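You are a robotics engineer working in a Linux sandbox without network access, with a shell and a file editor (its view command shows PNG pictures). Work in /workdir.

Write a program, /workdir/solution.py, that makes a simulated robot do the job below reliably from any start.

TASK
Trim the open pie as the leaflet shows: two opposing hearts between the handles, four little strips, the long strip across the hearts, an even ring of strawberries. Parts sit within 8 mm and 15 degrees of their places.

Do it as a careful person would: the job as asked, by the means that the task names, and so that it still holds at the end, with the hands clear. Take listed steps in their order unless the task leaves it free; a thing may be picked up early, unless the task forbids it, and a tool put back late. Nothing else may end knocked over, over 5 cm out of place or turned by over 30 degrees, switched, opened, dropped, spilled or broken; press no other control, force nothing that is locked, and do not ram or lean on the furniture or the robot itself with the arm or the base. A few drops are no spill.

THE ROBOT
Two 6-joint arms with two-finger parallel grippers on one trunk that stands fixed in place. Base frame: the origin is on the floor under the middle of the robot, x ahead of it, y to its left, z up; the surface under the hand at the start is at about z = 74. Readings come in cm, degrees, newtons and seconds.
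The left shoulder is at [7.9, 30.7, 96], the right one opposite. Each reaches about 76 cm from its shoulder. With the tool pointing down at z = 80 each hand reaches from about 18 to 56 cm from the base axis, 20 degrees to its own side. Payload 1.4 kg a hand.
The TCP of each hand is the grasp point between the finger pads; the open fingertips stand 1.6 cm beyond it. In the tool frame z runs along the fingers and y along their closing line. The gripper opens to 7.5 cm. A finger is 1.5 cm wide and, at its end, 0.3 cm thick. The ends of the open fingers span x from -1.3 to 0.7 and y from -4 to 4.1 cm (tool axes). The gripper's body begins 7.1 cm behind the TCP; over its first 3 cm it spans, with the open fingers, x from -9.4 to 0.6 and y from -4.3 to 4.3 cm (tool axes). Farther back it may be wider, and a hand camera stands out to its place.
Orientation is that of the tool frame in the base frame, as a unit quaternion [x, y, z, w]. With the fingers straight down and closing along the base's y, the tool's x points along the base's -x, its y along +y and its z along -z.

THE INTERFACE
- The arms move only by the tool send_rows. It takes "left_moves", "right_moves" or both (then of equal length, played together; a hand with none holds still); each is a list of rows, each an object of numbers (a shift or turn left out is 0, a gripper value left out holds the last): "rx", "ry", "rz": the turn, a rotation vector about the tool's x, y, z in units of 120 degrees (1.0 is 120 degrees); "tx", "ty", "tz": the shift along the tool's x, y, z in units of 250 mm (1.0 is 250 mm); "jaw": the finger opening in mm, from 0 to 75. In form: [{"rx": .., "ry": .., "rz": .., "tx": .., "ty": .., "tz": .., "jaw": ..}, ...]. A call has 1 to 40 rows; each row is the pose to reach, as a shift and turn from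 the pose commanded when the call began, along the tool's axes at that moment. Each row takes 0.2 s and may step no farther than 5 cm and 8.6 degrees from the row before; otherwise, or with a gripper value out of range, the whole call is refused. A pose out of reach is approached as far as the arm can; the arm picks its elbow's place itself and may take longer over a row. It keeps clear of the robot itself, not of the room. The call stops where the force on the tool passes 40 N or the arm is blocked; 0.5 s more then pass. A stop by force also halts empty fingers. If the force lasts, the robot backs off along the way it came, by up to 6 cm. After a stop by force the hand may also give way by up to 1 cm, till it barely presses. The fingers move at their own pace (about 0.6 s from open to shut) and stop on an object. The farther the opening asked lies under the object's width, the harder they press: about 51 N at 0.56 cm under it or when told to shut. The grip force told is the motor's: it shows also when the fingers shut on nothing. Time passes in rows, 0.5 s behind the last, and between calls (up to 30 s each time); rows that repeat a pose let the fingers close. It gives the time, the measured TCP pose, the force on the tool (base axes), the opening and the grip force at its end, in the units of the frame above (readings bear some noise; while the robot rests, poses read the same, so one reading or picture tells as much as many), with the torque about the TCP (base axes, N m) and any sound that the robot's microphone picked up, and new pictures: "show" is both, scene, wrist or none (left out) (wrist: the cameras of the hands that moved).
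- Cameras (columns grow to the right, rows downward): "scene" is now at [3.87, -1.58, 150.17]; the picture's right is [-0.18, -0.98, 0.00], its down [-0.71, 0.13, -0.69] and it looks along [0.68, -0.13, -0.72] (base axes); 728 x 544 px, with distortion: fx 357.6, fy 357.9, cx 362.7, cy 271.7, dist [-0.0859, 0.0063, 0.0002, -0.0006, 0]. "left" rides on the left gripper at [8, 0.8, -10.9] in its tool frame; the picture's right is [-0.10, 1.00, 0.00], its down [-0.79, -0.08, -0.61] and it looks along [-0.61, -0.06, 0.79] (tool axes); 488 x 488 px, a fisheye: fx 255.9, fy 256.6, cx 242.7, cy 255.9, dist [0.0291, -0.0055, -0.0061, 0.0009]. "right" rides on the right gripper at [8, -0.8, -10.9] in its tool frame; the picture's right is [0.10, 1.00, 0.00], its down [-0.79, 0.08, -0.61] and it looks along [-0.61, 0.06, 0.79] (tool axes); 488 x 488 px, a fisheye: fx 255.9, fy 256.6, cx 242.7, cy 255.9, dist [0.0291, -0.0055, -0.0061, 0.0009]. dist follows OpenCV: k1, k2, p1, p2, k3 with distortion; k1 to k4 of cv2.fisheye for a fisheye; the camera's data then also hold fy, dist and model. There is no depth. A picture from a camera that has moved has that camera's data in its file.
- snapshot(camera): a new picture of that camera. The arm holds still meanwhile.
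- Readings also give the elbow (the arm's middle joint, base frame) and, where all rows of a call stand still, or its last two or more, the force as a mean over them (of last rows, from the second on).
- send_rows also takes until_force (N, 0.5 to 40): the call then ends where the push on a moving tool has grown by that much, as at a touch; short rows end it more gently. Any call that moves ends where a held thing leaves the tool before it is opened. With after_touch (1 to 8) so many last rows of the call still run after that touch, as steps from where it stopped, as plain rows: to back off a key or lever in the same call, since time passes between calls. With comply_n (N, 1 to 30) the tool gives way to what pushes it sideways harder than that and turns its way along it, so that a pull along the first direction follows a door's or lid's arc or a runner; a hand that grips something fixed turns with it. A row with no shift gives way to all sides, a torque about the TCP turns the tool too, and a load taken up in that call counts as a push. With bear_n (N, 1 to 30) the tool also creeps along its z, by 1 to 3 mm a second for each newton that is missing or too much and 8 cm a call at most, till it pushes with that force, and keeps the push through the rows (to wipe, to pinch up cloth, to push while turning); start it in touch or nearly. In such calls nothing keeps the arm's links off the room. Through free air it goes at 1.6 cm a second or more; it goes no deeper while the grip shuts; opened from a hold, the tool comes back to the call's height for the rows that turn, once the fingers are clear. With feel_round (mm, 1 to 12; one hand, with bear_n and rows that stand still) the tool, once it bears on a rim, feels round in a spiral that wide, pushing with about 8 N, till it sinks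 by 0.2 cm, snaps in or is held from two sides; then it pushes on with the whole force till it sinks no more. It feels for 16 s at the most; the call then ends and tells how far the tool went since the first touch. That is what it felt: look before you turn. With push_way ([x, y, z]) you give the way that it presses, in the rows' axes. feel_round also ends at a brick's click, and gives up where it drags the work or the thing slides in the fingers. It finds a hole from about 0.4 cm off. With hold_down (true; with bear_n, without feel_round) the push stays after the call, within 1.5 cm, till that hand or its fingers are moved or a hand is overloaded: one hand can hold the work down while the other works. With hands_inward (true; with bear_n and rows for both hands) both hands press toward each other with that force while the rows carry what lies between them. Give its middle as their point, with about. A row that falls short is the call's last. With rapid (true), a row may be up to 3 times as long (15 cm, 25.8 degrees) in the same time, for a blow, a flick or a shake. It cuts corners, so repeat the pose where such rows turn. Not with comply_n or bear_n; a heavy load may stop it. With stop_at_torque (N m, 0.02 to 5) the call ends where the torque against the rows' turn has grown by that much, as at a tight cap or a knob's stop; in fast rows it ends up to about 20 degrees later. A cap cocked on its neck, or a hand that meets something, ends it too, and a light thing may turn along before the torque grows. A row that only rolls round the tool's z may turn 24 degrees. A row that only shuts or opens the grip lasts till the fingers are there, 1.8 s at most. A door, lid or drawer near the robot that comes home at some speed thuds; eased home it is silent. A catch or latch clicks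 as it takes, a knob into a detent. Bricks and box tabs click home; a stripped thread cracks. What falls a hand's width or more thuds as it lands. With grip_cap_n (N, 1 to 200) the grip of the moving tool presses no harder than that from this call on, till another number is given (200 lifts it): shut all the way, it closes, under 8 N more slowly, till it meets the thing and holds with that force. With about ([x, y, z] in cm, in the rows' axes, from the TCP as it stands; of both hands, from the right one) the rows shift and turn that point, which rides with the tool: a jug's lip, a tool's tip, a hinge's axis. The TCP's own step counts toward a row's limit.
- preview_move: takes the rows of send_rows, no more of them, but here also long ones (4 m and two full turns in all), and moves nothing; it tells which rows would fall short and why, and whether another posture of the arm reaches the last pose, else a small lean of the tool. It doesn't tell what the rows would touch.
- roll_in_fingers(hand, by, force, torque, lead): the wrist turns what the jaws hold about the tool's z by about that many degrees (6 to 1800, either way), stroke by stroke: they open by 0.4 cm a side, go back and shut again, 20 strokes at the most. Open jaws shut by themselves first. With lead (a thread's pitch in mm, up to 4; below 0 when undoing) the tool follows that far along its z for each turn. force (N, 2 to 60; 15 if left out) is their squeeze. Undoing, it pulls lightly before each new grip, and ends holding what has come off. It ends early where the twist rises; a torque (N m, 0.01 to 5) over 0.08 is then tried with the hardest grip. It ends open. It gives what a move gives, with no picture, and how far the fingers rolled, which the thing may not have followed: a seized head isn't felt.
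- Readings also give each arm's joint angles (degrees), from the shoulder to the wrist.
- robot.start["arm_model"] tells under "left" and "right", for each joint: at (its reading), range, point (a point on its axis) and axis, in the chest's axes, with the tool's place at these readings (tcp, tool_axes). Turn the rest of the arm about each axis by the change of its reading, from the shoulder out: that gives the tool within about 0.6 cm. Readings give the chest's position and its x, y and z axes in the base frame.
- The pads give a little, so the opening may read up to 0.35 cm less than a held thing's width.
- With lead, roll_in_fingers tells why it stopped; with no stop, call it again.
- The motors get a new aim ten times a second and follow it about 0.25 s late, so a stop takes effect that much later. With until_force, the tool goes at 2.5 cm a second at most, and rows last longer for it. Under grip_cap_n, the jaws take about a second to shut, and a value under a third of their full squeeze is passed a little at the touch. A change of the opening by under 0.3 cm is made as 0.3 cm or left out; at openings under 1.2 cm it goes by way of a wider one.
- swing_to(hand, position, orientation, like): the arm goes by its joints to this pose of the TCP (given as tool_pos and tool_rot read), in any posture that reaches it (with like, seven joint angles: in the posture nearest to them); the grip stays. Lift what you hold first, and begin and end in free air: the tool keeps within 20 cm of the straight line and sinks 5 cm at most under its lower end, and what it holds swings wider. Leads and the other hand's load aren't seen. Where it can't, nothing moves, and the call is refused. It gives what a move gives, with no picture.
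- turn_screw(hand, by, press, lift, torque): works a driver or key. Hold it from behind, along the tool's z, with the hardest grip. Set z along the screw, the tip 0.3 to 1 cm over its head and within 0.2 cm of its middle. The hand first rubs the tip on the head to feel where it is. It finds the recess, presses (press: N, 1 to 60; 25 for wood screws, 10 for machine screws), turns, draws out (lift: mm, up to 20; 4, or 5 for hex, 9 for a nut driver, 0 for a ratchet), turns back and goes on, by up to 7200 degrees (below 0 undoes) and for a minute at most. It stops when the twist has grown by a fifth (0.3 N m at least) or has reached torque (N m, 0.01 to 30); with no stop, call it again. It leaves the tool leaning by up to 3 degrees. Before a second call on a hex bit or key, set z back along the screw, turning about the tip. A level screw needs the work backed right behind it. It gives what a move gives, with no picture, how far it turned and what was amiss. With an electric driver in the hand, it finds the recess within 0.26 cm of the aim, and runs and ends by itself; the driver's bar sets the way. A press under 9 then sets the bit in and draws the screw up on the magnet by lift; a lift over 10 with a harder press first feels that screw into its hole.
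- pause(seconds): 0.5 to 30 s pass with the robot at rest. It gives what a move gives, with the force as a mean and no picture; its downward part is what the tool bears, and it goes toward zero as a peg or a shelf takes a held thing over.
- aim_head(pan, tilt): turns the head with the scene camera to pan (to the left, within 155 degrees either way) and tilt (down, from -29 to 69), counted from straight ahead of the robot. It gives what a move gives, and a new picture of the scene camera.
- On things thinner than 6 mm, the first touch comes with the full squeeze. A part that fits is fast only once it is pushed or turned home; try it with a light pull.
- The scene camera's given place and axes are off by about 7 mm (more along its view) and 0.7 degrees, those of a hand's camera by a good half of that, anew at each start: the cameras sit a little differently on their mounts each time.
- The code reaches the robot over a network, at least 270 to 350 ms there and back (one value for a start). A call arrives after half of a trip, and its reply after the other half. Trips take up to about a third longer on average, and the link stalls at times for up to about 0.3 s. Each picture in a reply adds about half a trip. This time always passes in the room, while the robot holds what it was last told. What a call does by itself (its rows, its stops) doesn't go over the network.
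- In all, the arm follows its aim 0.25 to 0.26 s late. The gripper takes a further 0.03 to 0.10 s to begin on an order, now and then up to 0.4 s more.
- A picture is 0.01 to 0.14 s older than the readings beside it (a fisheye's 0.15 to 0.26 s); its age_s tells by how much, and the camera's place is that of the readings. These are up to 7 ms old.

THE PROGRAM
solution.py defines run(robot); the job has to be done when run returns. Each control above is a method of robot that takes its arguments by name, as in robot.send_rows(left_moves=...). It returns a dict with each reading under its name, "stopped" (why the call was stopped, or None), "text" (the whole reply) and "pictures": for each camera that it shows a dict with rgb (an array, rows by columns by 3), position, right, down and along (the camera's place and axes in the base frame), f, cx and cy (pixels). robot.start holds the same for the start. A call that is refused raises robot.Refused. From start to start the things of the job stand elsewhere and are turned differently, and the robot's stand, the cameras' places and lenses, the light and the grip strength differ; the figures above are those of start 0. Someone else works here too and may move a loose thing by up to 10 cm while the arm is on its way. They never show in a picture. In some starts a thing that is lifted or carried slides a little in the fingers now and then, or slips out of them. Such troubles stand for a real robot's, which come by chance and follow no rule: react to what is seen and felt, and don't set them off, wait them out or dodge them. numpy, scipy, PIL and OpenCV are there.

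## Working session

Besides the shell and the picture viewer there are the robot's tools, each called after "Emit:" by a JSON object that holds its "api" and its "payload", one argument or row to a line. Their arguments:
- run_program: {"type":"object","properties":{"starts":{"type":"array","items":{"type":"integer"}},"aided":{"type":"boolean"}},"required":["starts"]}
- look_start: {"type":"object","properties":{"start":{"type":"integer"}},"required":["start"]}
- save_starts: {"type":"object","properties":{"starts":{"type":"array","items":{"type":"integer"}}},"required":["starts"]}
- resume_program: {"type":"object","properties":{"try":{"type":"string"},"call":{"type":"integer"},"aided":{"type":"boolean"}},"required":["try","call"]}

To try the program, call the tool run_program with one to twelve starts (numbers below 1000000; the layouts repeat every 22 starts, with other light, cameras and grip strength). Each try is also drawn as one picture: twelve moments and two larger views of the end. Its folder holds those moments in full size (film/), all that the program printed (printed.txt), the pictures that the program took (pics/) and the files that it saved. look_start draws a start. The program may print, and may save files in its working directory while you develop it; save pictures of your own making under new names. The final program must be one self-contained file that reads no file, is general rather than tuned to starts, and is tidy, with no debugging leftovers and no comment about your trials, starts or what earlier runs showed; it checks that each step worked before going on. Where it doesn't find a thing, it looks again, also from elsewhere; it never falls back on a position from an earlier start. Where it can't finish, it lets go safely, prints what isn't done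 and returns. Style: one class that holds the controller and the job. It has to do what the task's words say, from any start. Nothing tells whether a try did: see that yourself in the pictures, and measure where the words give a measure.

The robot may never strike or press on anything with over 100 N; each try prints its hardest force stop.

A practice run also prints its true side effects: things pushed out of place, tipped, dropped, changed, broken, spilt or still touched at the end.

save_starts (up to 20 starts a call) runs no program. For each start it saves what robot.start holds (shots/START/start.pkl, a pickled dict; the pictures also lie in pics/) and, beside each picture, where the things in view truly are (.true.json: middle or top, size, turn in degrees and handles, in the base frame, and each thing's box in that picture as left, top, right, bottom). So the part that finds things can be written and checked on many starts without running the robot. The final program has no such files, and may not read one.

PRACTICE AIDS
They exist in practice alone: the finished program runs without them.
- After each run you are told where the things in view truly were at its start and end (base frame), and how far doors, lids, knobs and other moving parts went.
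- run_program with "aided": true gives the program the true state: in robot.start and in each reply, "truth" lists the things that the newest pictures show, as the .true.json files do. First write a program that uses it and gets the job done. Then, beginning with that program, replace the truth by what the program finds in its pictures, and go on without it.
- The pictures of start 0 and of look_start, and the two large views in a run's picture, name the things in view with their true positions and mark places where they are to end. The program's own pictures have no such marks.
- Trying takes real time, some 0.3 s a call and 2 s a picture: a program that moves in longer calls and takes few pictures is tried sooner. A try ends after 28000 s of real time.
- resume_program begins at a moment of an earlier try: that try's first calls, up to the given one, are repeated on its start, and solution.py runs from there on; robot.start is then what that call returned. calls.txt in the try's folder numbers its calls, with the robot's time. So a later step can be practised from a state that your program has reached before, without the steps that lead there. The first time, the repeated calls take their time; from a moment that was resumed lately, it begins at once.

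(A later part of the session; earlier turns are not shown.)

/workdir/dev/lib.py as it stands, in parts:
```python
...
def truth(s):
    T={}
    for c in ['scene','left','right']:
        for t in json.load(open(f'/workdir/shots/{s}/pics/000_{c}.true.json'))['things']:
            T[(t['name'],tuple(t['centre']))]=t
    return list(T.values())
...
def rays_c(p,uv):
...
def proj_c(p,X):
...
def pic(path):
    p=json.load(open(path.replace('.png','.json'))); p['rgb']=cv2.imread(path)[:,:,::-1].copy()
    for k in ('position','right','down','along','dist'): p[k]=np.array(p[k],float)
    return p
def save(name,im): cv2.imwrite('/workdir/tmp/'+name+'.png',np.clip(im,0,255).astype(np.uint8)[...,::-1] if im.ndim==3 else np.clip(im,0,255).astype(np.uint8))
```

Emit:
{"api": "run_program", "payload": {
  "starts": [8]
}}

```text
start 8: the program ran to its end; ended at 30 s after 30 calls; force stops 0; side effects: none; picture: runs/005_start8/film.png
truly, at the start (base frame, cm): thick pastry heart middle [43.6, 2.8, 75.2], turned -124.0 degrees; thick pastry heart middle [39.9, -4.7, 75.2], turned -108.0 degrees; little pastry strip middle [37.6, 9.9, 75.2], turned -103.0 degrees; little pastry strip middle [34.8, 4.6, 75.2], turned -22.0 degrees; little pastry strip middle [32.8, 0.4, 75.2], turned -30.0 degrees; little pastry strip middle [30.7, -3.8, 75.2], turned -22.0 degrees; long pastry strip middle [31.8, -9.9, 75.2], turned -24.0 degrees; hulled strawberry middle [34.7, -44.8, 75.7], turned 77.0 degrees; hulled strawberry middle [33.6, -80.8, 75.7], turned 85.0 degrees; hulled strawberry middle [55.4, -54.4, 76.5], turned -61.0 degrees; hulled strawberry middle [26.7, -59.6, 75.7], turned -106.0 degrees; hulled strawberry middle [28.2, -34.6, 75.7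], turned 51.0 degrees; hulled strawberry middle [61.2, -58.8, 75.7], turned 133.0 degrees; hulled strawberry middle [53.6, -74.5, 76.5], turned -28.0 degrees; hulled strawberry middle [28.8, -66.3, 75.7], turned 119.0 degrees; hulled strawberry middle [39.2, -57.8, 76.5], turned -96.0 degrees
truly, at the end (base frame, cm): thick pastry heart middle [43.6, 2.8, 75.2], turned -124.0 degrees; thick pastry heart middle [39.9, -4.7, 75.2], turned -108.0 degrees; little pastry strip middle [37.6, 9.9, 75.2], turned -103.0 degrees; little pastry strip middle [34.8, 4.6, 75.2], turned -22.0 degrees; little pastry strip middle [32.8, 0.4, 75.2], turned -30.0 degrees; little pastry strip middle [30.7, -3.8, 75.2], turned -22.0 degrees; long pastry strip middle [31.8, -9.9, 75.2], turned -24.0 degrees; hulled strawberry middle [34.7, -44.8, 75.7], turned 77.0 degrees; hulled strawberry middle [33.6, -80.8, 75.7], turned 85.0 degrees; hulled strawberry middle [55.4, -54.4, 76.5], turned -61.0 degrees; hulled strawberry middle [26.7, -59.6, 75.7], turned -106.0 degrees; hulled strawberry middle [28.2, -34.6, 75.7], turned 51.0 degrees; hulled strawberry middle [61.2, -58.8, 75.7], turned 133.0 degrees; hulled strawberry middle [53.6, -74.5, 76.5], turned -28.0 degrees; hulled strawberry middle [28.8, -66.3, 75.7], turned 119.0 degrees; hulled strawberry middle [39.2, -57.8, 76.5], turned -96.0 degrees
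[60, -40, 98] 0 65 [60.17, -39.77, 99.28]
[72, -45, 92] -8 78 [71.74, -44.6, 92.02]
[76, -45, 92] -8 85 [75.65, -45.35, 92.4]
[76, -44, 90] -8 82 [75.86, -44.17, 90.52]
[76, -46, 91] -10 84 [75.97, -45.39, 91.43]
[77, -33, 91] -2 84 [76.99, -32.11, 89.71]
[77, -20, 92] 8 84 [76.68, -19.23, 90.89]
[77, -24, 103] 4 90 [77.0, -23.79, 102.29]
[77, -36, 103] -4 90 [76.92, -36.74, 102.23]
[76, -46, 103] -8 90 [75.68, -46.45, 103.99]
```

```bash
cd /workdir/runs/005_start8/pics; python3 -c "
import cv2,numpy as np,glob
F=sorted(glob.glob('0*_right.png'))[2:];print(F)
ims=[cv2.imread(f)[::-1,::-1][170:] for f in F]
cv2.imwrite('/workdir/tmp/a.png',np.vstack([np.hstack(ims[:3]),np.hstack(ims[3:6]),np.hstack(ims[6:9])]))
"
```

```text
['007_right.png', '010_right.png', '014_right.png', '017_right.png', '021_right.png', '024_right.png', '028_right.png', '031_right.png', '035_right.png']
```

View /workdir/tmp/a.png

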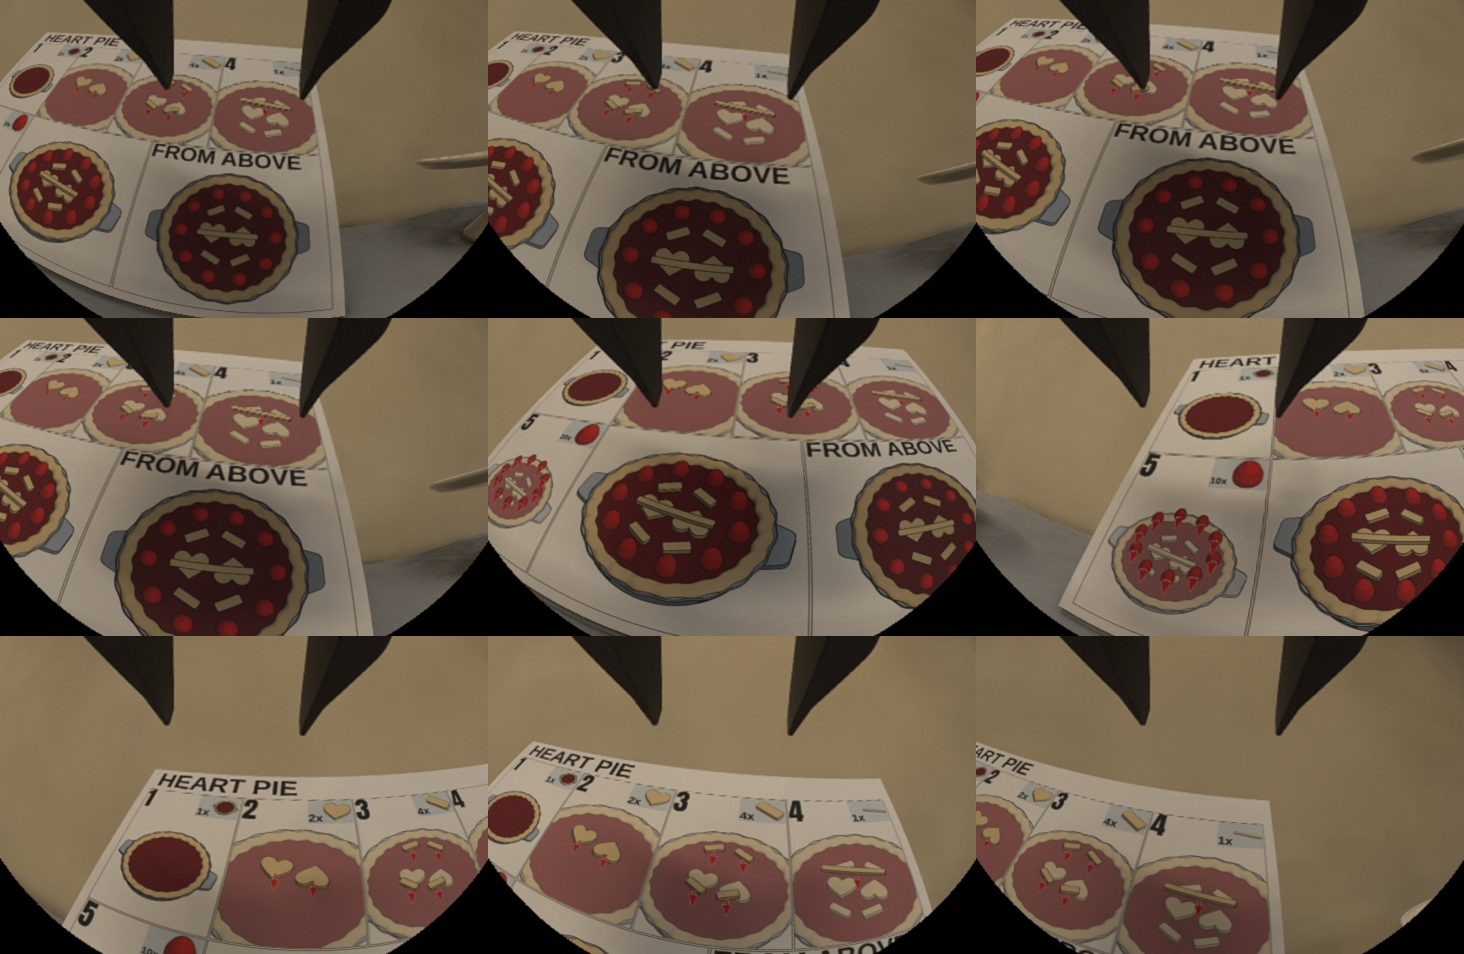

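```bash
cd /workdir/dev; cat > a3.py <<'EOF'
from lib import *
from scipy import ndimage as ni
from scipy.optimize import least_squares
out=[]
for f,c in (('007',(228,238+170)),('014',(229,238+170)),('017',(212,572-318+170))):
    p=pic(f'/workdir/runs/005_start8/pics/{f}_right.png'); im=p['rgb'].astype(float)
    c=487-np.array(c,float)
    yy,xx=np.mgrid[:488,:488]
    red=im[...,0]-im[...,1]
    near=np.hypot(xx-c[0],yy-c[1])<(62 if f=='007' else 82)
    m=(red>0.68*red[near].max())&near
    l,n=ni.label(m); pts=[np.array(ni.center_of_mass(l==i))[::-1] for i in range(1,n+1) if (l==i).sum()>15]
    print(f,len(pts))
    if len(pts)<8: continue
    pts=np.array(pts); d=pts-c; ang=np.degrees(np.arctan2(d[:,1],-d[:,0]))  # x right,y up in the upright picture
    k=np.round((ang+3)/36)*36
    D=rays_c(p,pts); G=np.c_[np.cos(np.radians(k)),np.sin(np.radians(k)),0*k]
    ok,rv,tv=cv2.solvePnP(G,D[:,:2]/D[:,2:],np.eye(3),None,flags=cv2.SOLVEPNP_IPPE)
    rv,tv=cv2.solvePnPRefineLM(G,D[:,:2]/D[:,2:],np.eye(3),None,rv,tv)
    R=cv2.Rodrigues(rv)[0]; print((proj_c(p,G@R.T+tv.ravel())-pts).round(2).T)
    u=np.linspace(-1.8,1.8,901); U,V=np.meshgrid(u,-u)
    uv=proj_c(p,np.c_[U.ravel(),V.ravel(),0*U.ravel()]@R.T+tv.ravel()).reshape(901,901,2).astype(np.float32)
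    out.append(cv2.remap(p['rgb'],uv[...,0],uv[...,1],cv2.INTER_LANCZOS4).astype(float))
a=np.mean([o/o[300:600,300:600].mean() for o in out],0)*70
np.save('/workdir/tmp/above.npy',a)
save('a',a*1.5)
EOF
python3 a3.py
```

```text
007 10
[[-0.09 -0.01  0.09  0.02 -0.04 -0.02 -0.01  0.15 -0.13  0.05]
 [ 0.13 -0.09 -0.14  0.12  0.01 -0.05  0.08 -0.    0.01 -0.08]]
014 10
[[-0.13 -0.04  0.08  0.08  0.01 -0.08  0.12  0.07 -0.05  0.03]
 [-0.09  0.05 -0.05  0.15  0.04 -0.13  0.04 -0.05  0.04  0.02]]
017 10
[[-0.11 -0.25  0.13 -0.12  0.27  0.02  0.05  0.16 -0.1   0.35]
 [-0.39 -0.    0.1   0.35  0.17 -0.02  0.06 -0.07 -0.03 -0.08]]
```

View /workdir/tmp/a.png

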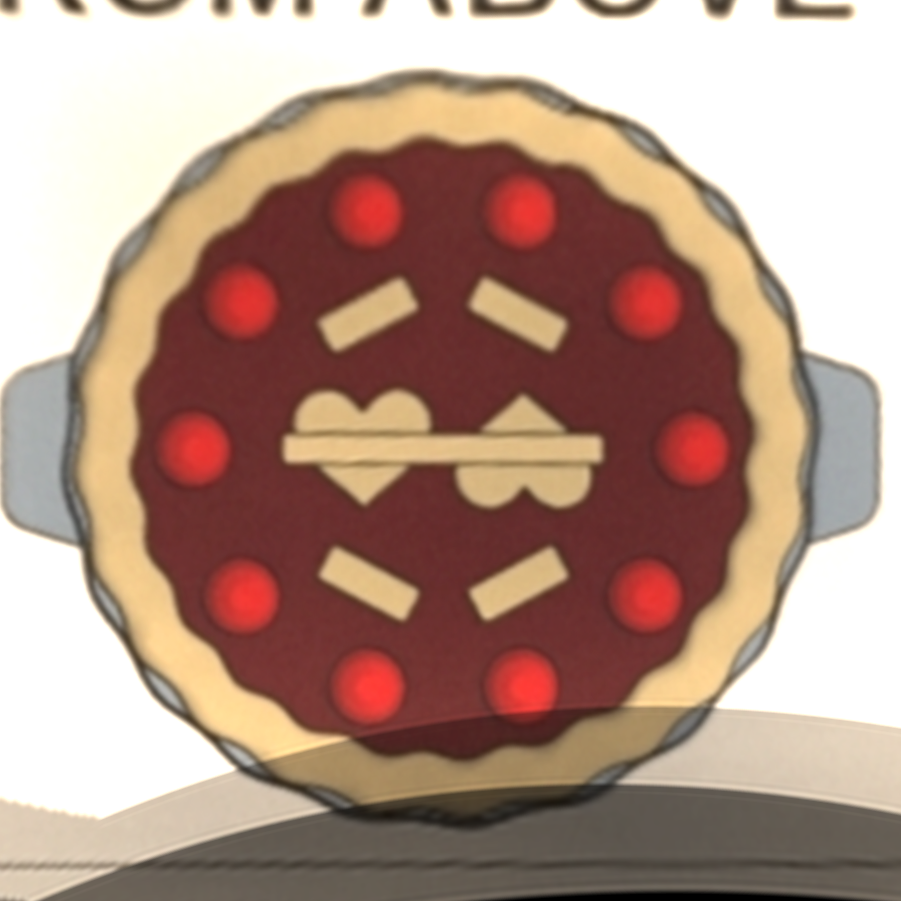

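```bash
cat > /workdir/solution.py <<'EOF'
import numpy as np
from scipy.spatial.transform import Rotation as Rot
def toolR(az,tilt,roll=0):
    return (Rot.from_euler('z',az,degrees=True)*Rot.from_euler('y',180-tilt,degrees=True)*Rot.from_euler('z',roll,degrees=True))
def run(robot):
    def pr(r): print(r['t'],r['stopped'],r['right_tool_pos'],r['right_ft_force'],r['right_gripper_width'])
    R=toolR(0,0)
    for p,az,t in [([45,-40,98],0,20),([45,-35,92],0,10),([38,-25,92],30,0),([40,-45,88],-20,0),([34,-35,86],0,0)]:
        r=robot.swing_to(hand='right',position=p,orientation=list(toolR(az,t).as_quat())); pr(r)
        r=robot.pause(seconds=0.5); pr(r)
        robot.snapshot(camera='right')
    r=robot.send_rows(right_moves=[dict(tz=i*2/25,jaw=0) for i in range(1,5)]+[dict(tz=8.7/25)]*3,show='both');pr(r)
    for k in range(8):
        r=robot.send_rows(right_moves=[dict(tx=-i*0.25/25) for i in range(1,5)],show='none');pr(r)
    robot.snapshot(camera='right');robot.snapshot(camera='scene')
    r=robot.send_rows(right_moves=[dict(tx=i*2/25) for i in range(1,5)]+[dict(tx=8/25,tz=-i*3/25) for i in range(1,5)],show='both');pr(r)
EOF
```

```text
(no output)
```

Emit:
{"api": "run_program", "payload": {
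  "starts": [8]
}}

```text
start 8: the program ran to its end; ended at 35 s after 27 calls; force stops 0; side effects: none; picture: runs/006_start8/film.png
truly, at the start (base frame, cm): thick pastry heart middle [43.6, 2.8, 75.2], turned -124.0 degrees; thick pastry heart middle [39.9, -4.7, 75.2], turned -108.0 degrees; little pastry strip middle [37.6, 9.9, 75.2], turned -103.0 degrees; little pastry strip middle [34.8, 4.6, 75.2], turned -22.0 degrees; little pastry strip middle [32.8, 0.4, 75.2], turned -30.0 degrees; little pastry strip middle [30.7, -3.8, 75.2], turned -22.0 degrees; long pastry strip middle [31.8, -9.9, 75.2], turned -24.0 degrees; hulled strawberry middle [34.7, -44.8, 75.7], turned 77.0 degrees; hulled strawberry middle [33.6, -80.8, 75.7], turned 85.0 degrees; hulled strawberry middle [55.4, -54.4, 76.5], turned -61.0 degrees; hulled strawberry middle [26.7, -59.6, 75.7], turned -106.0 degrees; hulled strawberry middle [28.2, -34.6, 75.7], turned 51.0 degrees; hulled strawberry middle [61.2, -58.8, 75.7], turned 133.0 degrees; hulled strawberry middle [53.6, -74.5, 76.5], turned -28.0 degrees; hulled strawberry middle [28.8, -66.3, 75.7], turned 119.0 degrees; hulled strawberry middle [39.2, -57.8, 76.5], turned -96.0 degrees
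truly, at the end (base frame, cm): thick pastry heart middle [43.6, 2.8, 75.2], turned -124.0 degrees; thick pastry heart middle [39.9, -4.7, 75.2], turned -108.0 degrees; little pastry strip middle [37.6, 9.9, 75.2], turned -103.0 degrees; little pastry strip middle [34.8, 4.6, 75.2], turned -22.0 degrees; little pastry strip middle [32.8, 0.4, 75.2], turned -30.0 degrees; little pastry strip middle [30.7, -3.8, 75.2], turned -22.0 degrees; long pastry strip middle [31.8, -9.9, 75.2], turned -24.0 degrees; hulled strawberry middle [34.7, -44.8, 75.7], turned 77.0 degrees; hulled strawberry middle [33.6, -80.8, 75.7], turned 85.0 degrees; hulled strawberry middle [55.4, -54.4, 76.5], turned -61.0 degrees; hulled strawberry middle [26.7, -59.6, 75.7], turned -106.0 degrees; hulled strawberry middle [28.2, -34.6, 75.7], turned 51.0 degrees; hulled strawberry middle [61.2, -58.8, 75.7], turned 133.0 degrees; hulled strawberry middle [53.6, -74.5, 76.5], turned -28.0 degrees; hulled strawberry middle [28.8, -66.3, 75.7], turned 119.0 degrees; hulled strawberry middle [39.2, -57.8, 76.5], turned -96.0 degrees
1.4 None [44.84, -39.94, 98.22] [-5.0, 2.7, -2.9] 7.5
2.8 None [44.84, -39.91, 98.24] [-4.7, 0.3, -2.0] 7.5
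4.3 None [45.43, -35.07, 92.5] [3.2, -0.8, 2.1] 7.5
5.7 None [45.45, -35.01, 92.5] [0.5, -0.8, 1.6] 7.5
7.4 None [38.23, -24.77, 91.73] [6.3, 2.4, 1.7] 7.5
8.7 None [38.07, -24.75, 91.75] [0.9, 0.0, -0.4] 7.5
10.6 None [39.83, -45.24, 88.29] [-6.9, 2.1, -0.6] 7.5
11.9 None [39.85, -45.23, 88.28] [-4.1, 1.6, -0.5] 7.5
13.8 None [34.2, -35.07, 85.92] [1.9, -0.8, 1.9] 7.5
15.1 None [34.17, -35.08, 85.93] [3.6, -1.3, -0.2] 7.5
17.8 None [34.37, -35.0, 77.79] [0.6, -0.2, 1.5] 0.0
19.7 None [34.2, -34.97, 77.63] [-4.9, -1.2, 3.6] 0.0
21.4 None [34.17, -34.94, 77.71] [-6.2, 0.4, 2.6] 0.0
23.0 None [34.13, -34.94, 77.8] [-8.1, -0.3, 2.9] 0.0
24.7 None [34.12, -34.88, 77.89] [-9.7, -0.2, 2.6] 0.0
26.4 None [34.08, -34.86, 78.03] [-11.0, -1.0, 4.1] 0.0
28.0 None [34.57, -34.9, 78.35] [-9.7, -0.4, 5.2] 0.0
29.6 None [35.07, -34.94, 78.6] [-15.4, -0.3, 7.4] 0.0
31.2 None [35.08, -34.93, 78.69] [-13.7, -0.4, 4.8] 0.0
34.6 None [33.41, -35.06, 88.69] [-0.1, 0.0, -2.5] 0.0
```

```bash
cd /workdir/runs/006_start8/pics; ls *.png | tr '\n' ' '; python3 -c "
import cv2,numpy as np,glob
F=sorted(glob.glob('0*_right.png'))[1:];print(F)
ims=[cv2.imread(f)[::-1,::-1] for f in F]
S=sorted(glob.glob('0*_scene.png'))
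s=cv2.resize(cv2.imread(S[-2])[150:394,220:464],None,fx=2,fy=2,interpolation=cv2.INTER_CUBIC)
ims=[ims[1],ims[2],ims[3],ims[5],ims[6],s]
cv2.imwrite('/workdir/tmp/a.png',np.vstack([np.hstack(ims[:3]),np.hstack(ims[3:6])]))
"
```

```text
000_left.png 000_right.png 000_scene.png 003_right.png 007_right.png 010_right.png 014_right.png 017_right.png 018_right.png 018_scene.png 029_right.png 030_scene.png 031_right.png 031_scene.png ['003_right.png', '007_right.png', '010_right.png', '014_right.png', '017_right.png', '018_right.png', '029_right.png', '031_right.png']
```

View /workdir/tmp/a.png

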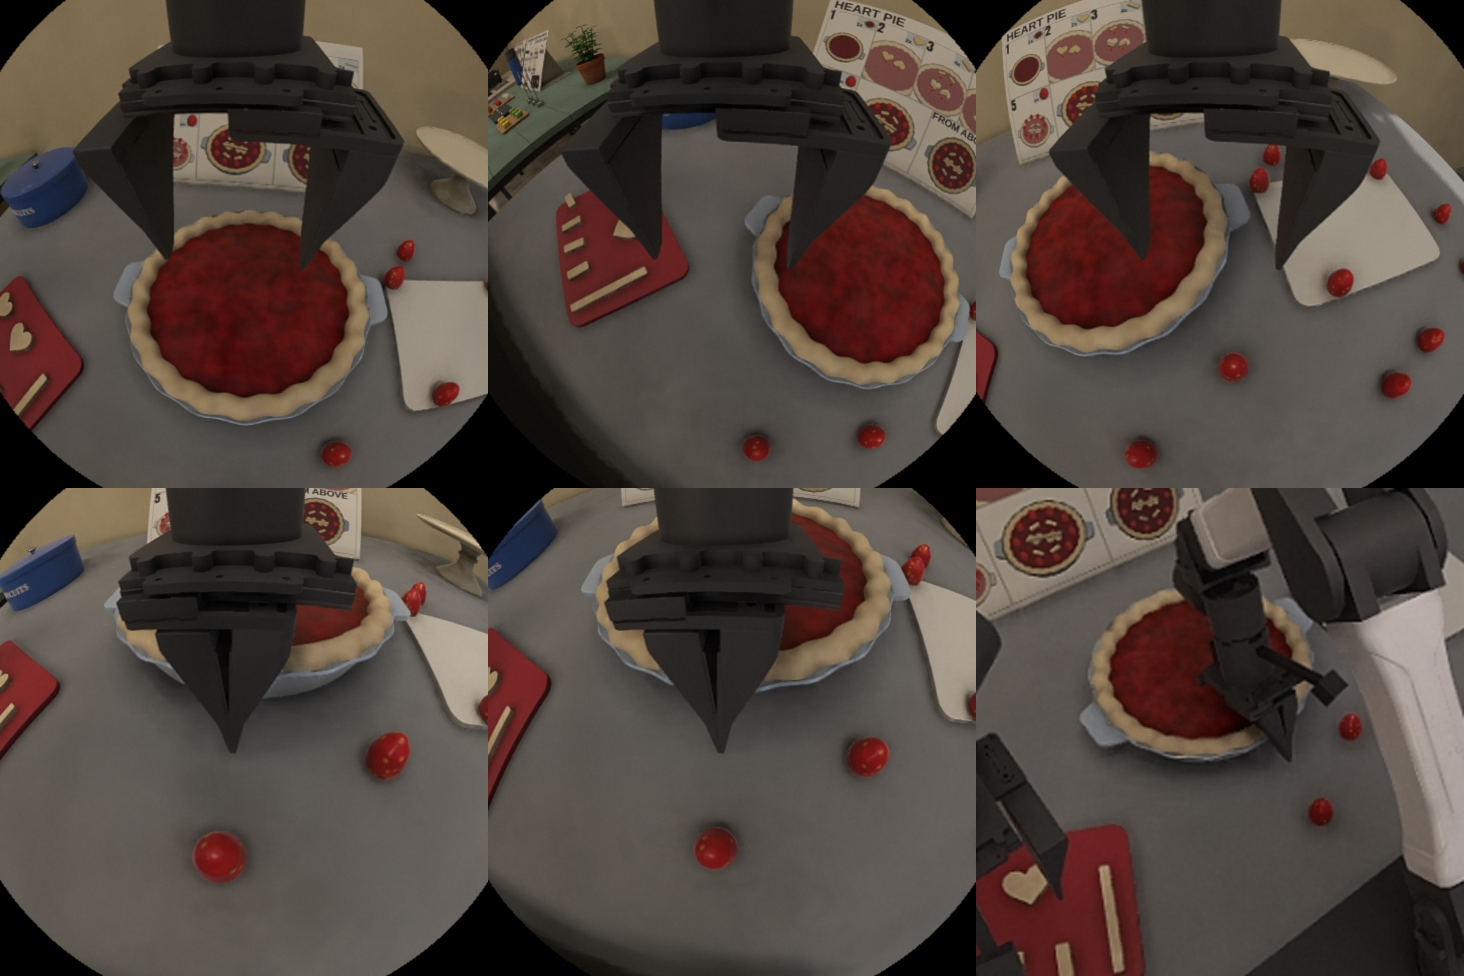

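```bash
cd /workdir/dev; python3 -c "
from lib import *
a=pic('/workdir/runs/006_start8/pics/000_scene.png');b=pic('/workdir/runs/006_start8/pics/031_scene.png');c=pic('/workdir/runs/006_start8/pics/018_scene.png')
f=lambda p:cv2.resize(p['rgb'][170:330,250:420],None,fx=2.5,fy=2.5,interpolation=cv2.INTER_CUBIC).astype(float)
save('a',np.hstack([f(a),f(b),128+2*(f(b)-f(a))])*1.3)
print(pic('/workdir/runs/006_start8/pics/018_right.png')['along'],pic('/workdir/runs/006_start8/pics/029_right.png')['along'])
"
```

```text
[ 0.6226  0.056  -0.7806] [ 0.3857  0.0738 -0.9197]
```

View /workdir/tmp/a.png

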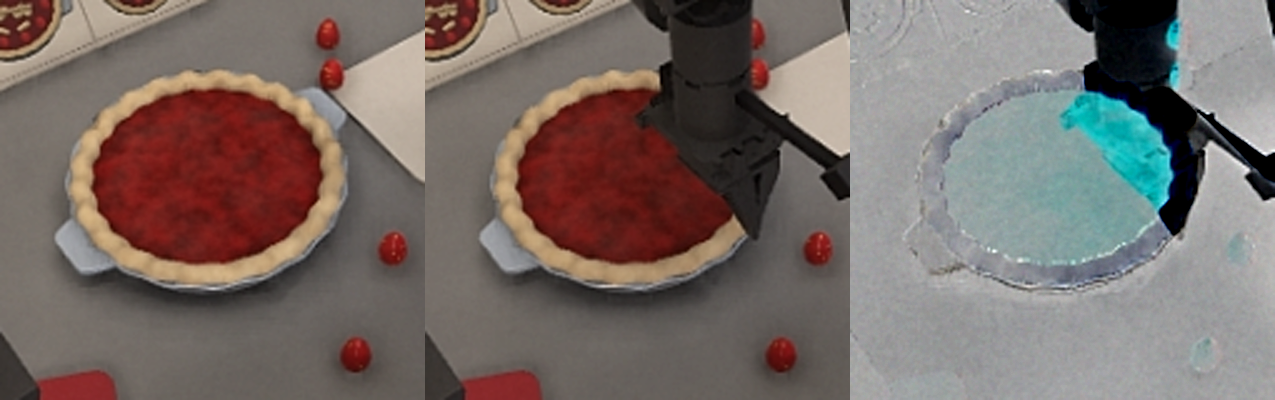

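```bash
cat > /workdir/solution.py <<'EOF'
import numpy as np
from scipy.spatial.transform import Rotation as Rot
def toolR(az,tilt,roll=0):
    return (Rot.from_euler('z',az,degrees=True)*Rot.from_euler('y',180-tilt,degrees=True)*Rot.from_euler('z',roll,degrees=True))
def run(robot):
    def pr(r): print(r['t'],r['stopped'],r['right_tool_pos'],r['right_ft_force'],r['right_joint angles'])
    R=toolR(0,30)
    def mv(d,n,**k):
        d=R.inv().apply(d)/25
        r=robot.send_rows(right_moves=[dict(tx=d[0]*i/n,ty=d[1]*i/n,tz=d[2]*i/n,jaw=0) for i in range(1,n+1)],**k);pr(r)
    r=robot.swing_to(hand='right',position=[35,-35,90],orientation=list(R.as_quat())); pr(r)
    mv([0,0,-12.5],8)
    for k in range(9): mv([1.5,0,0],4)
    robot.snapshot(camera='right');robot.snapshot(camera='scene')
    mv([-13,0,0],8);mv([0,0,12],6,show='scene')
EOF
```

```text
(no output)
```

Emit:
{"api": "run_program", "payload": {
  "starts": [8]
}}

```text
start 8: the program ran to its end; ended at 24 s after 15 calls; force stops 0; side effects: none; picture: runs/007_start8/film.png
truly, at the start (base frame, cm): thick pastry heart middle [43.6, 2.8, 75.2], turned -124.0 degrees; thick pastry heart middle [39.9, -4.7, 75.2], turned -108.0 degrees; little pastry strip middle [37.6, 9.9, 75.2], turned -103.0 degrees; little pastry strip middle [34.8, 4.6, 75.2], turned -22.0 degrees; little pastry strip middle [32.8, 0.4, 75.2], turned -30.0 degrees; little pastry strip middle [30.7, -3.8, 75.2], turned -22.0 degrees; long pastry strip middle [31.8, -9.9, 75.2], turned -24.0 degrees; hulled strawberry middle [34.7, -44.8, 75.7], turned 77.0 degrees; hulled strawberry middle [33.6, -80.8, 75.7], turned 85.0 degrees; hulled strawberry middle [55.4, -54.4, 76.5], turned -61.0 degrees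; hulled strawberry middle [26.7, -59.6, 75.7], turned -106.0 degrees; hulled strawberry middle [28.2, -34.6, 75.7], turned 51.0 degrees; hulled strawberry middle [61.2, -58.8, 75.7], turned 133.0 degrees; hulled strawberry middle [53.6, -74.5, 76.5], turned -28.0 degrees; hulled strawberry middle [28.8, -66.3, 75.7], turned 119.0 degrees; hulled strawberry middle [39.2, -57.8, 76.5], turned -96.0 degrees
truly, at the end (base frame, cm): thick pastry heart middle [43.6, 2.8, 75.2], turned -124.0 degrees; thick pastry heart middle [39.9, -4.7, 75.2], turned -108.0 degrees; little pastry strip middle [37.6, 9.9, 75.2], turned -103.0 degrees; little pastry strip middle [34.8, 4.6, 75.2], turned -22.0 degrees; little pastry strip middle [32.8, 0.4, 75.2], turned -30.0 degrees; little pastry strip middle [30.7, -3.8, 75.2], turned -22.0 degrees; long pastry strip middle [31.8, -9.9, 75.2], turned -24.0 degrees; hulled strawberry middle [34.7, -44.8, 75.7], turned 77.0 degrees; hulled strawberry middle [33.6, -80.8, 75.7], turned 85.0 degrees; hulled strawberry middle [55.4, -54.4, 76.5], turned -61.0 degrees; hulled strawberry middle [26.7, -59.6, 75.7], turned -106.0 degrees; hulled strawberry middle [28.2, -34.6, 75.7], turned 51.0 degrees; hulled strawberry middle [61.2, -58.8, 75.7], turned 133.0 degrees; hulled strawberry middle [53.6, -74.5, 76.5], turned -28.0 degrees; hulled strawberry middle [28.8, -66.3, 75.7], turned 119.0 degrees; hulled strawberry middle [39.2, -57.8, 76.5], turned -96.0 degrees
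1.5 None [35.15, -35.2, 90.04] [1.9, -2.2, 1.2] [-11.6, -8.7, 0.0, 133.3, 26.0, 84.8, -10.1]
3.9 None [35.31, -35.17, 77.97] [0.1, -1.3, 2.5] [-11.5, 11.7, 0.0, 148.0, -9.7, 84.6, -10.2]
5.5 None [35.7, -35.11, 77.4] [-6.1, -0.6, 3.6] [-11.2, 14.3, 0.0, 145.9, -8.7, 84.7, -9.9]
7.1 None [35.56, -35.08, 77.1] [-11.4, -0.5, 9.8] [-11.1, 15.9, 0.0, 142.9, -4.0, 85.1, -9.6]
8.8 None [35.48, -35.03, 77.1] [-16.6, -1.5, 15.5] [-10.7, 17.2, 0.0, 139.8, 1.0, 85.8, -9.0]
10.4 None [35.41, -34.94, 77.11] [-18.9, -1.7, 21.8] [-10.2, 18.8, 0.0, 136.4, 6.1, 86.6, -8.4]
12.1 None [35.3, -34.94, 77.14] [-20.5, -1.3, 24.9] [-10.0, 20.5, 0.0, 132.9, 11.3, 87.1, -8.1]
13.7 None [37.84, -35.06, 77.12] [-14.2, -0.4, 15.5] [-9.4, 23.5, 0.0, 128.6, 10.7, 87.3, -7.9]
15.3 None [39.03, -35.12, 77.1] [-18.4, -1.9, 18.1] [-9.2, 25.6, 0.0, 125.0, 12.5, 87.3, -7.6]
17.0 None [41.45, -35.12, 77.1] [-13.8, -0.7, 13.9] [-8.6, 28.4, 0.0, 120.8, 12.2, 87.3, -7.2]
18.6 None [43.22, -35.16, 77.09] [-12.0, 0.3, 10.5] [-8.2, 31.0, 0.0, 116.3, 13.6, 87.5, -7.0]
21.9 None [35.5, -34.92, 77.29] [3.8, -0.8, -3.4] [-10.9, 14.1, 0.0, 146.8, -9.6, 84.9, -9.3]
24.0 None [35.13, -34.87, 88.91] [0.1, 0.5, -3.7] [-11.0, -7.1, 0.0, 134.5, 24.0, 84.9, -9.4]
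```

View /workdir/runs/007_start8/film.png

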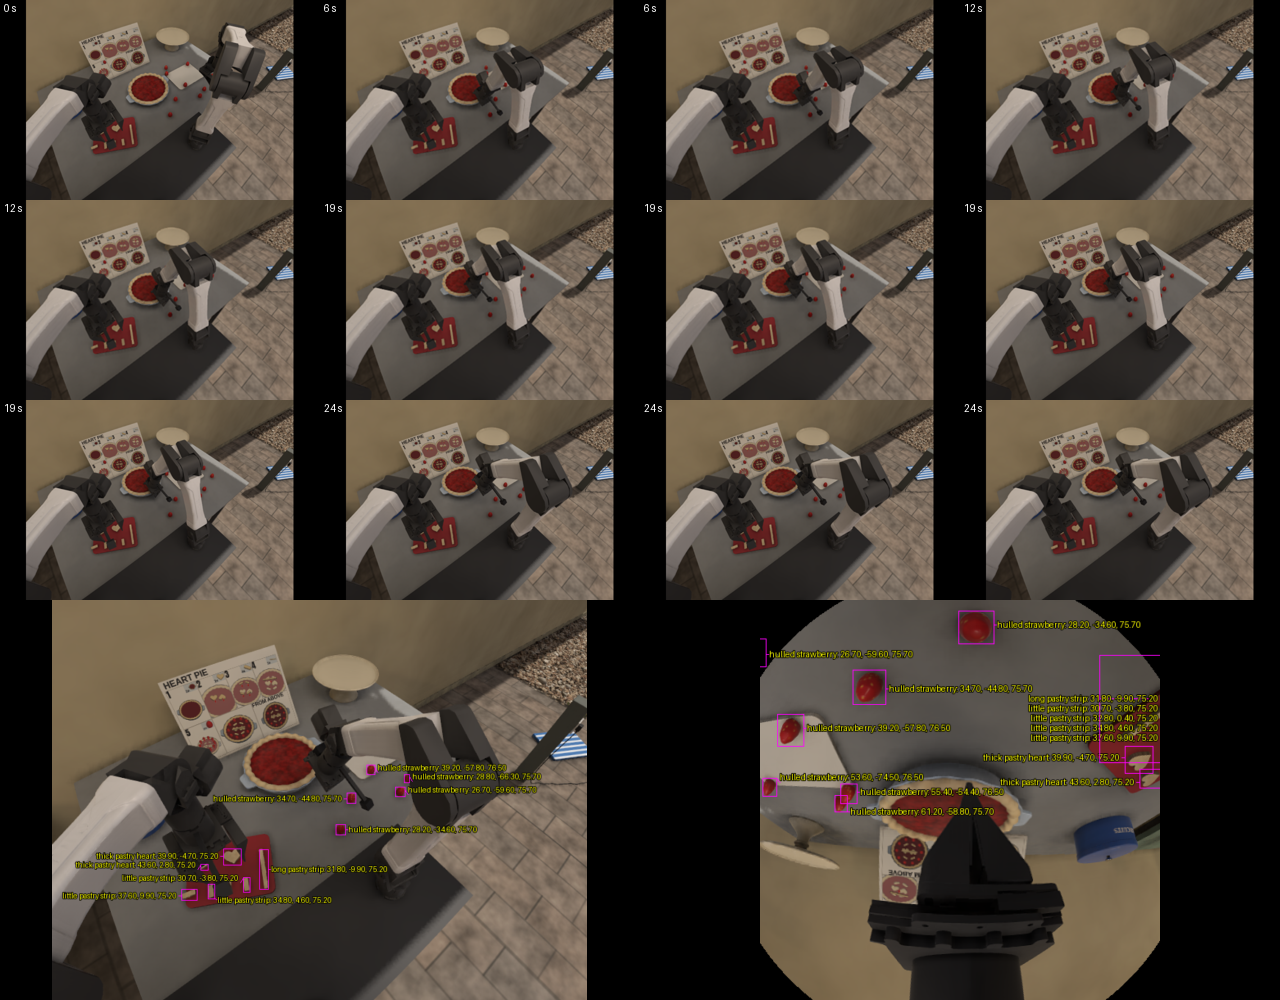

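```bash
cd /workdir/dev; cat > a4.py <<'EOF'
from lib import *
for s in range(22):
    T=truth(s)+(truth(s+22) if s+22<40 else [])
    B={tuple(t['centre']):t for t in T if 'straw' in t['name']}
    r=sorted([(np.hypot(c[0]-6,c[1]+30),t['tilt'],c[2]) for c,t in B.items()],reverse=True)
    P=[np.hypot(t['centre'][0]-6,t['centre'][1]-30) for t in T if 'straw' not in t['name']]
    print(s,len(B),' '.join('%.1f%s'%(a,'T' if b else '') for a,b,z in r if a>62 or b),'| pastry r %.0f-%.0f'%(min(P),max(P)))
EOF
python3 a4.py
cat > /workdir/solution.py <<'EOF'
import numpy as np
from scipy.spatial.transform import Rotation as Rot
def toolR(az,tilt,roll=0):
    return (Rot.from_euler('z',az,degrees=True)*Rot.from_euler('y',180-tilt,degrees=True)*Rot.from_euler('z',roll,degrees=True))
def run(robot):
    def sw(h,p,*a):
        try:
            r=robot.swing_to(hand=h,position=p,orientation=list(toolR(*a).as_quat()))
            r=robot.pause(seconds=0.5)
            print(h,r[h+'_tool_pos'],r[h+'_tool_rot'],r[h+'_joint angles'])
        except robot.Refused as e: print('ref',e)
    sw('right',[42,-14,100],0,0)
    sw('left',[40,6,108],-75,65)
    robot.snapshot(camera='left')
    sw('left',[40,4,118],-75,60)
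    robot.snapshot(camera='left')
    sw('left',[40,6,108],-75,65)
    sw('right',[42,-14,100],80,0)
    robot.snapshot(camera='left')
    robot.snapshot(camera='right')
    for j in (50,30,14,0):
        r=robot.send_rows(right_moves=[dict(jaw=j)]*4,show='wrist'); print(r['right_gripper_width'],list(r['pictures']))
        robot.snapshot(camera='left')
    sw('right',[42,-14,100],-80,0)
    robot.snapshot(camera='left')
EOF
```

```text
0 9 72.7 69.1 67.0 | pastry r 37-49
1 10 67.8 67.5 63.4T 42.8T | pastry r 39-54
2 11 67.0 64.5 | pastry r 36-51
3 9 66.5 66.3 | pastry r 40-52
4 9 71.4 67.3 65.9 43.7T | pastry r 48-58
5 9 75.2 70.2 65.6 62.9 62.0 | pastry r 38-51
6 9 71.6 70.8 65.4 | pastry r 42-52
7 9 72.1 68.4 65.0 | pastry r 39-51
8 9 65.2 62.3 | pastry r 37-49
9 9 74.0 69.9 43.3T | pastry r 46-57
10 9 72.7 72.5 | pastry r 39-53
11 9 72.6 71.1 67.4T | pastry r 41-50
12 9 65.5T 65.3 49.4T | pastry r 34-47
13 12 66.7 66.6 63.5 63.4 | pastry r 43-52
14 9 68.4 65.1 38.8T | pastry r 46-56
15 12 65.6 65.5 65.4 63.1 | pastry r 39-52
16 9 72.2T 70.8T 69.0 65.9T 62.8 50.5T | pastry r 36-49
17 9 68.6 66.6 63.4 62.2 | pastry r 40-52
18 9 64.9 51.6T | pastry r 47-56
19 9 68.9 63.4 63.3 39.2T | pastry r 37-48
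20 9 65.6 62.8T 45.2T | pastry r 37-47
21 9 66.9 | pastry r 38-52
```

Emit:
{"api": "run_program", "payload": {
  "starts": [0]
}}

```text
start 0: the program ran to its end; ended at 25 s after 23 calls; force stops 0; side effects: none; picture: runs/008_start0/film.png
truly, at the start (base frame, cm): thick pastry heart middle [54.6, 26.0, 75.2], turned 99.0 degrees; thick pastry heart middle [51.4, 17.1, 75.2], turned -90.0 degrees; little pastry strip middle [44.4, 29.2, 75.2], turned -12.0 degrees; little pastry strip middle [43.7, 24.5, 75.2], turned -4.0 degrees; little pastry strip middle [42.0, 20.9, 75.2], turned -34.0 degrees; little pastry strip middle [42.4, 15.2, 75.2], turned -4.0 degrees; long pastry strip middle [45.2, 9.7, 75.2], turned -6.0 degrees; hulled strawberry middle [68.6, -54.0, 75.7], turned 51.0 degrees; hulled strawberry middle [37.2, -33.3, 75.7], turned -60.0 degrees; hulled strawberry middle [72.6, -48.3, 75.7], turned 127.0 degrees; hulled strawberry middle [49.0, -51.1, 76.5], turned 86.0 degrees; hulled strawberry middle [28.8, -32.9, 75.7], turned -19.0 degrees; hulled strawberry middle [48.7, -64.0, 75.7], turned 172.0 degrees; hulled strawberry middle [54.9, -43.3, 76.5], turned 178.0 degrees; hulled strawberry middle [71.7, -61.1, 75.7], turned 73.0 degrees; hulled strawberry middle [35.6, -21.1, 75.7], turned -87.0 degrees
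truly, at the end (base frame, cm): thick pastry heart middle [54.6, 26.0, 75.2], turned 99.0 degrees; thick pastry heart middle [51.4, 17.1, 75.2], turned -90.0 degrees; little pastry strip middle [44.4, 29.2, 75.2], turned -12.0 degrees; little pastry strip middle [43.7, 24.5, 75.2], turned -4.0 degrees; little pastry strip middle [42.0, 20.9, 75.2], turned -34.0 degrees; little pastry strip middle [42.4, 15.2, 75.2], turned -4.0 degrees; long pastry strip middle [45.2, 9.7, 75.2], turned -6.0 degrees; hulled strawberry middle [68.6, -54.0, 75.7], turned 51.0 degrees; hulled strawberry middle [37.2, -33.3, 75.7], turned -60.0 degrees; hulled strawberry middle [72.6, -48.3, 75.7], turned 127.0 degrees; hulled strawberry middle [49.0, -51.1, 76.5], turned 86.0 degrees; hulled strawberry middle [28.8, -32.9, 75.7], turned -19.0 degrees; hulled strawberry middle [48.7, -64.0, 75.7], turned 172.0 degrees; hulled strawberry middle [54.9, -43.3, 76.5], turned 178.0 degrees; hulled strawberry middle [71.7, -61.1, 75.7], turned 73.0 degrees; hulled strawberry middle [35.6, -21.1, 75.7], turned -87.0 degrees
ref it found no way there; nothing moved
left [40.25, 5.99, 107.88] [0.511, 0.672, -0.327, 0.424] [20.1, -0.2, 0.0, 101.1, 28.3, 42.4, -30.7]
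left [39.82, 4.11, 118.02] [0.526, 0.685, -0.308, 0.4] [24.4, 9.9, 0.0, 63.0, 58.8, 47.5, -30.9]
left [40.26, 5.88, 107.99] [0.513, 0.674, -0.322, 0.424] [20.5, -0.1, 0.0, 100.6, 28.9, 43.2, -30.9]
ref it found no way there; nothing moved
5.0 ['right']
2.99 ['right']
1.39 ['right']
0.0 ['right']
right [41.95, -13.9, 100.19] [0.641, 0.768, 0.005, 0.0] [17.6, 26.0, 0.0, 67.6, 85.9, 89.6, 97.3]
```

```bash
cd /workdir/runs/008_start0/pics; python3 -c "
import cv2,numpy as np,glob
F=sorted(glob.glob('0*_right.png'))[1:];print(F)
L=sorted(glob.glob('0*_left.png'))[1:];print(L)
ims=[cv2.imread(f)[::-1,::-1] for f in F[1:]+[L[0],L[-1]]]
cv2.imwrite('/workdir/tmp/a.png',np.vstack([np.hstack(ims[:3]),np.hstack(ims[3:6])]))
"
```

```text
['014_right.png', '015_right.png', '017_right.png', '020_right.png', '022_right.png']
['004_left.png', '008_left.png', '012_left.png', '016_left.png', '018_left.png', '021_left.png', '023_left.png', '027_left.png']
```

View /workdir/tmp/a.png

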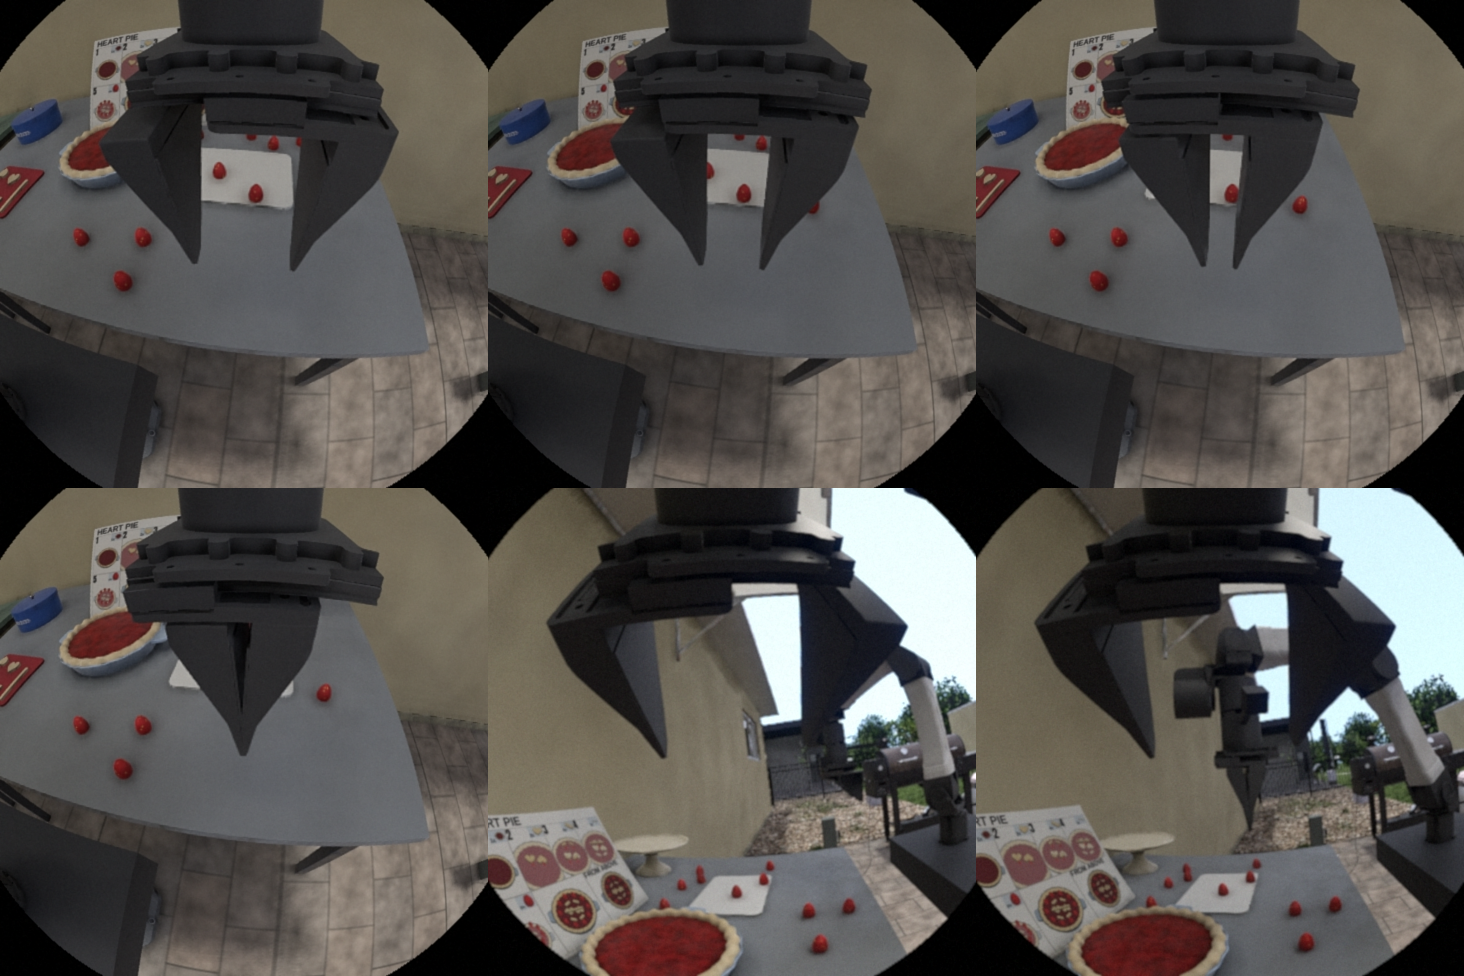

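```bash
cat > /workdir/solution.py <<'EOF'
import numpy as np
from scipy.spatial.transform import Rotation as Rot
def toolR(az,tilt,roll=0):
    return (Rot.from_euler('z',az,degrees=True)*Rot.from_euler('y',180-tilt,degrees=True)*Rot.from_euler('z',roll,degrees=True))
def run(robot):
    def sw(h,p,*a):
        try:
            r=robot.swing_to(hand=h,position=p,orientation=list(toolR(*a).as_quat()))
            r=robot.pause(seconds=0.5)
            print(h,r[h+'_tool_pos'],r[h+'_tool_rot'],r[h+'_joint angles'])
        except robot.Refused as e: print('ref',e)
    sw('right',[40,-10,91],0,0)
    sw('left',[40,1,103],-80,85)
    robot.snapshot(camera='left')
    robot.send_rows(right_moves=[dict(jaw=0)]*4)
    robot.snapshot(camera='left')
    sw('left',[34,1,103],-85,85)
    robot.snapshot(camera='left')
    sw('left',[40,6,103],-80,85)
    sw('right',[40,-10,91],80,0)
    robot.snapshot(camera='left')
    robot.send_rows(right_moves=[dict(jaw=30)]*4)
    robot.snapshot(camera='left')
    sw('right',[40,-10,91],-80,0)
    robot.snapshot(camera='left')
EOF
```

```text
(no output)
```

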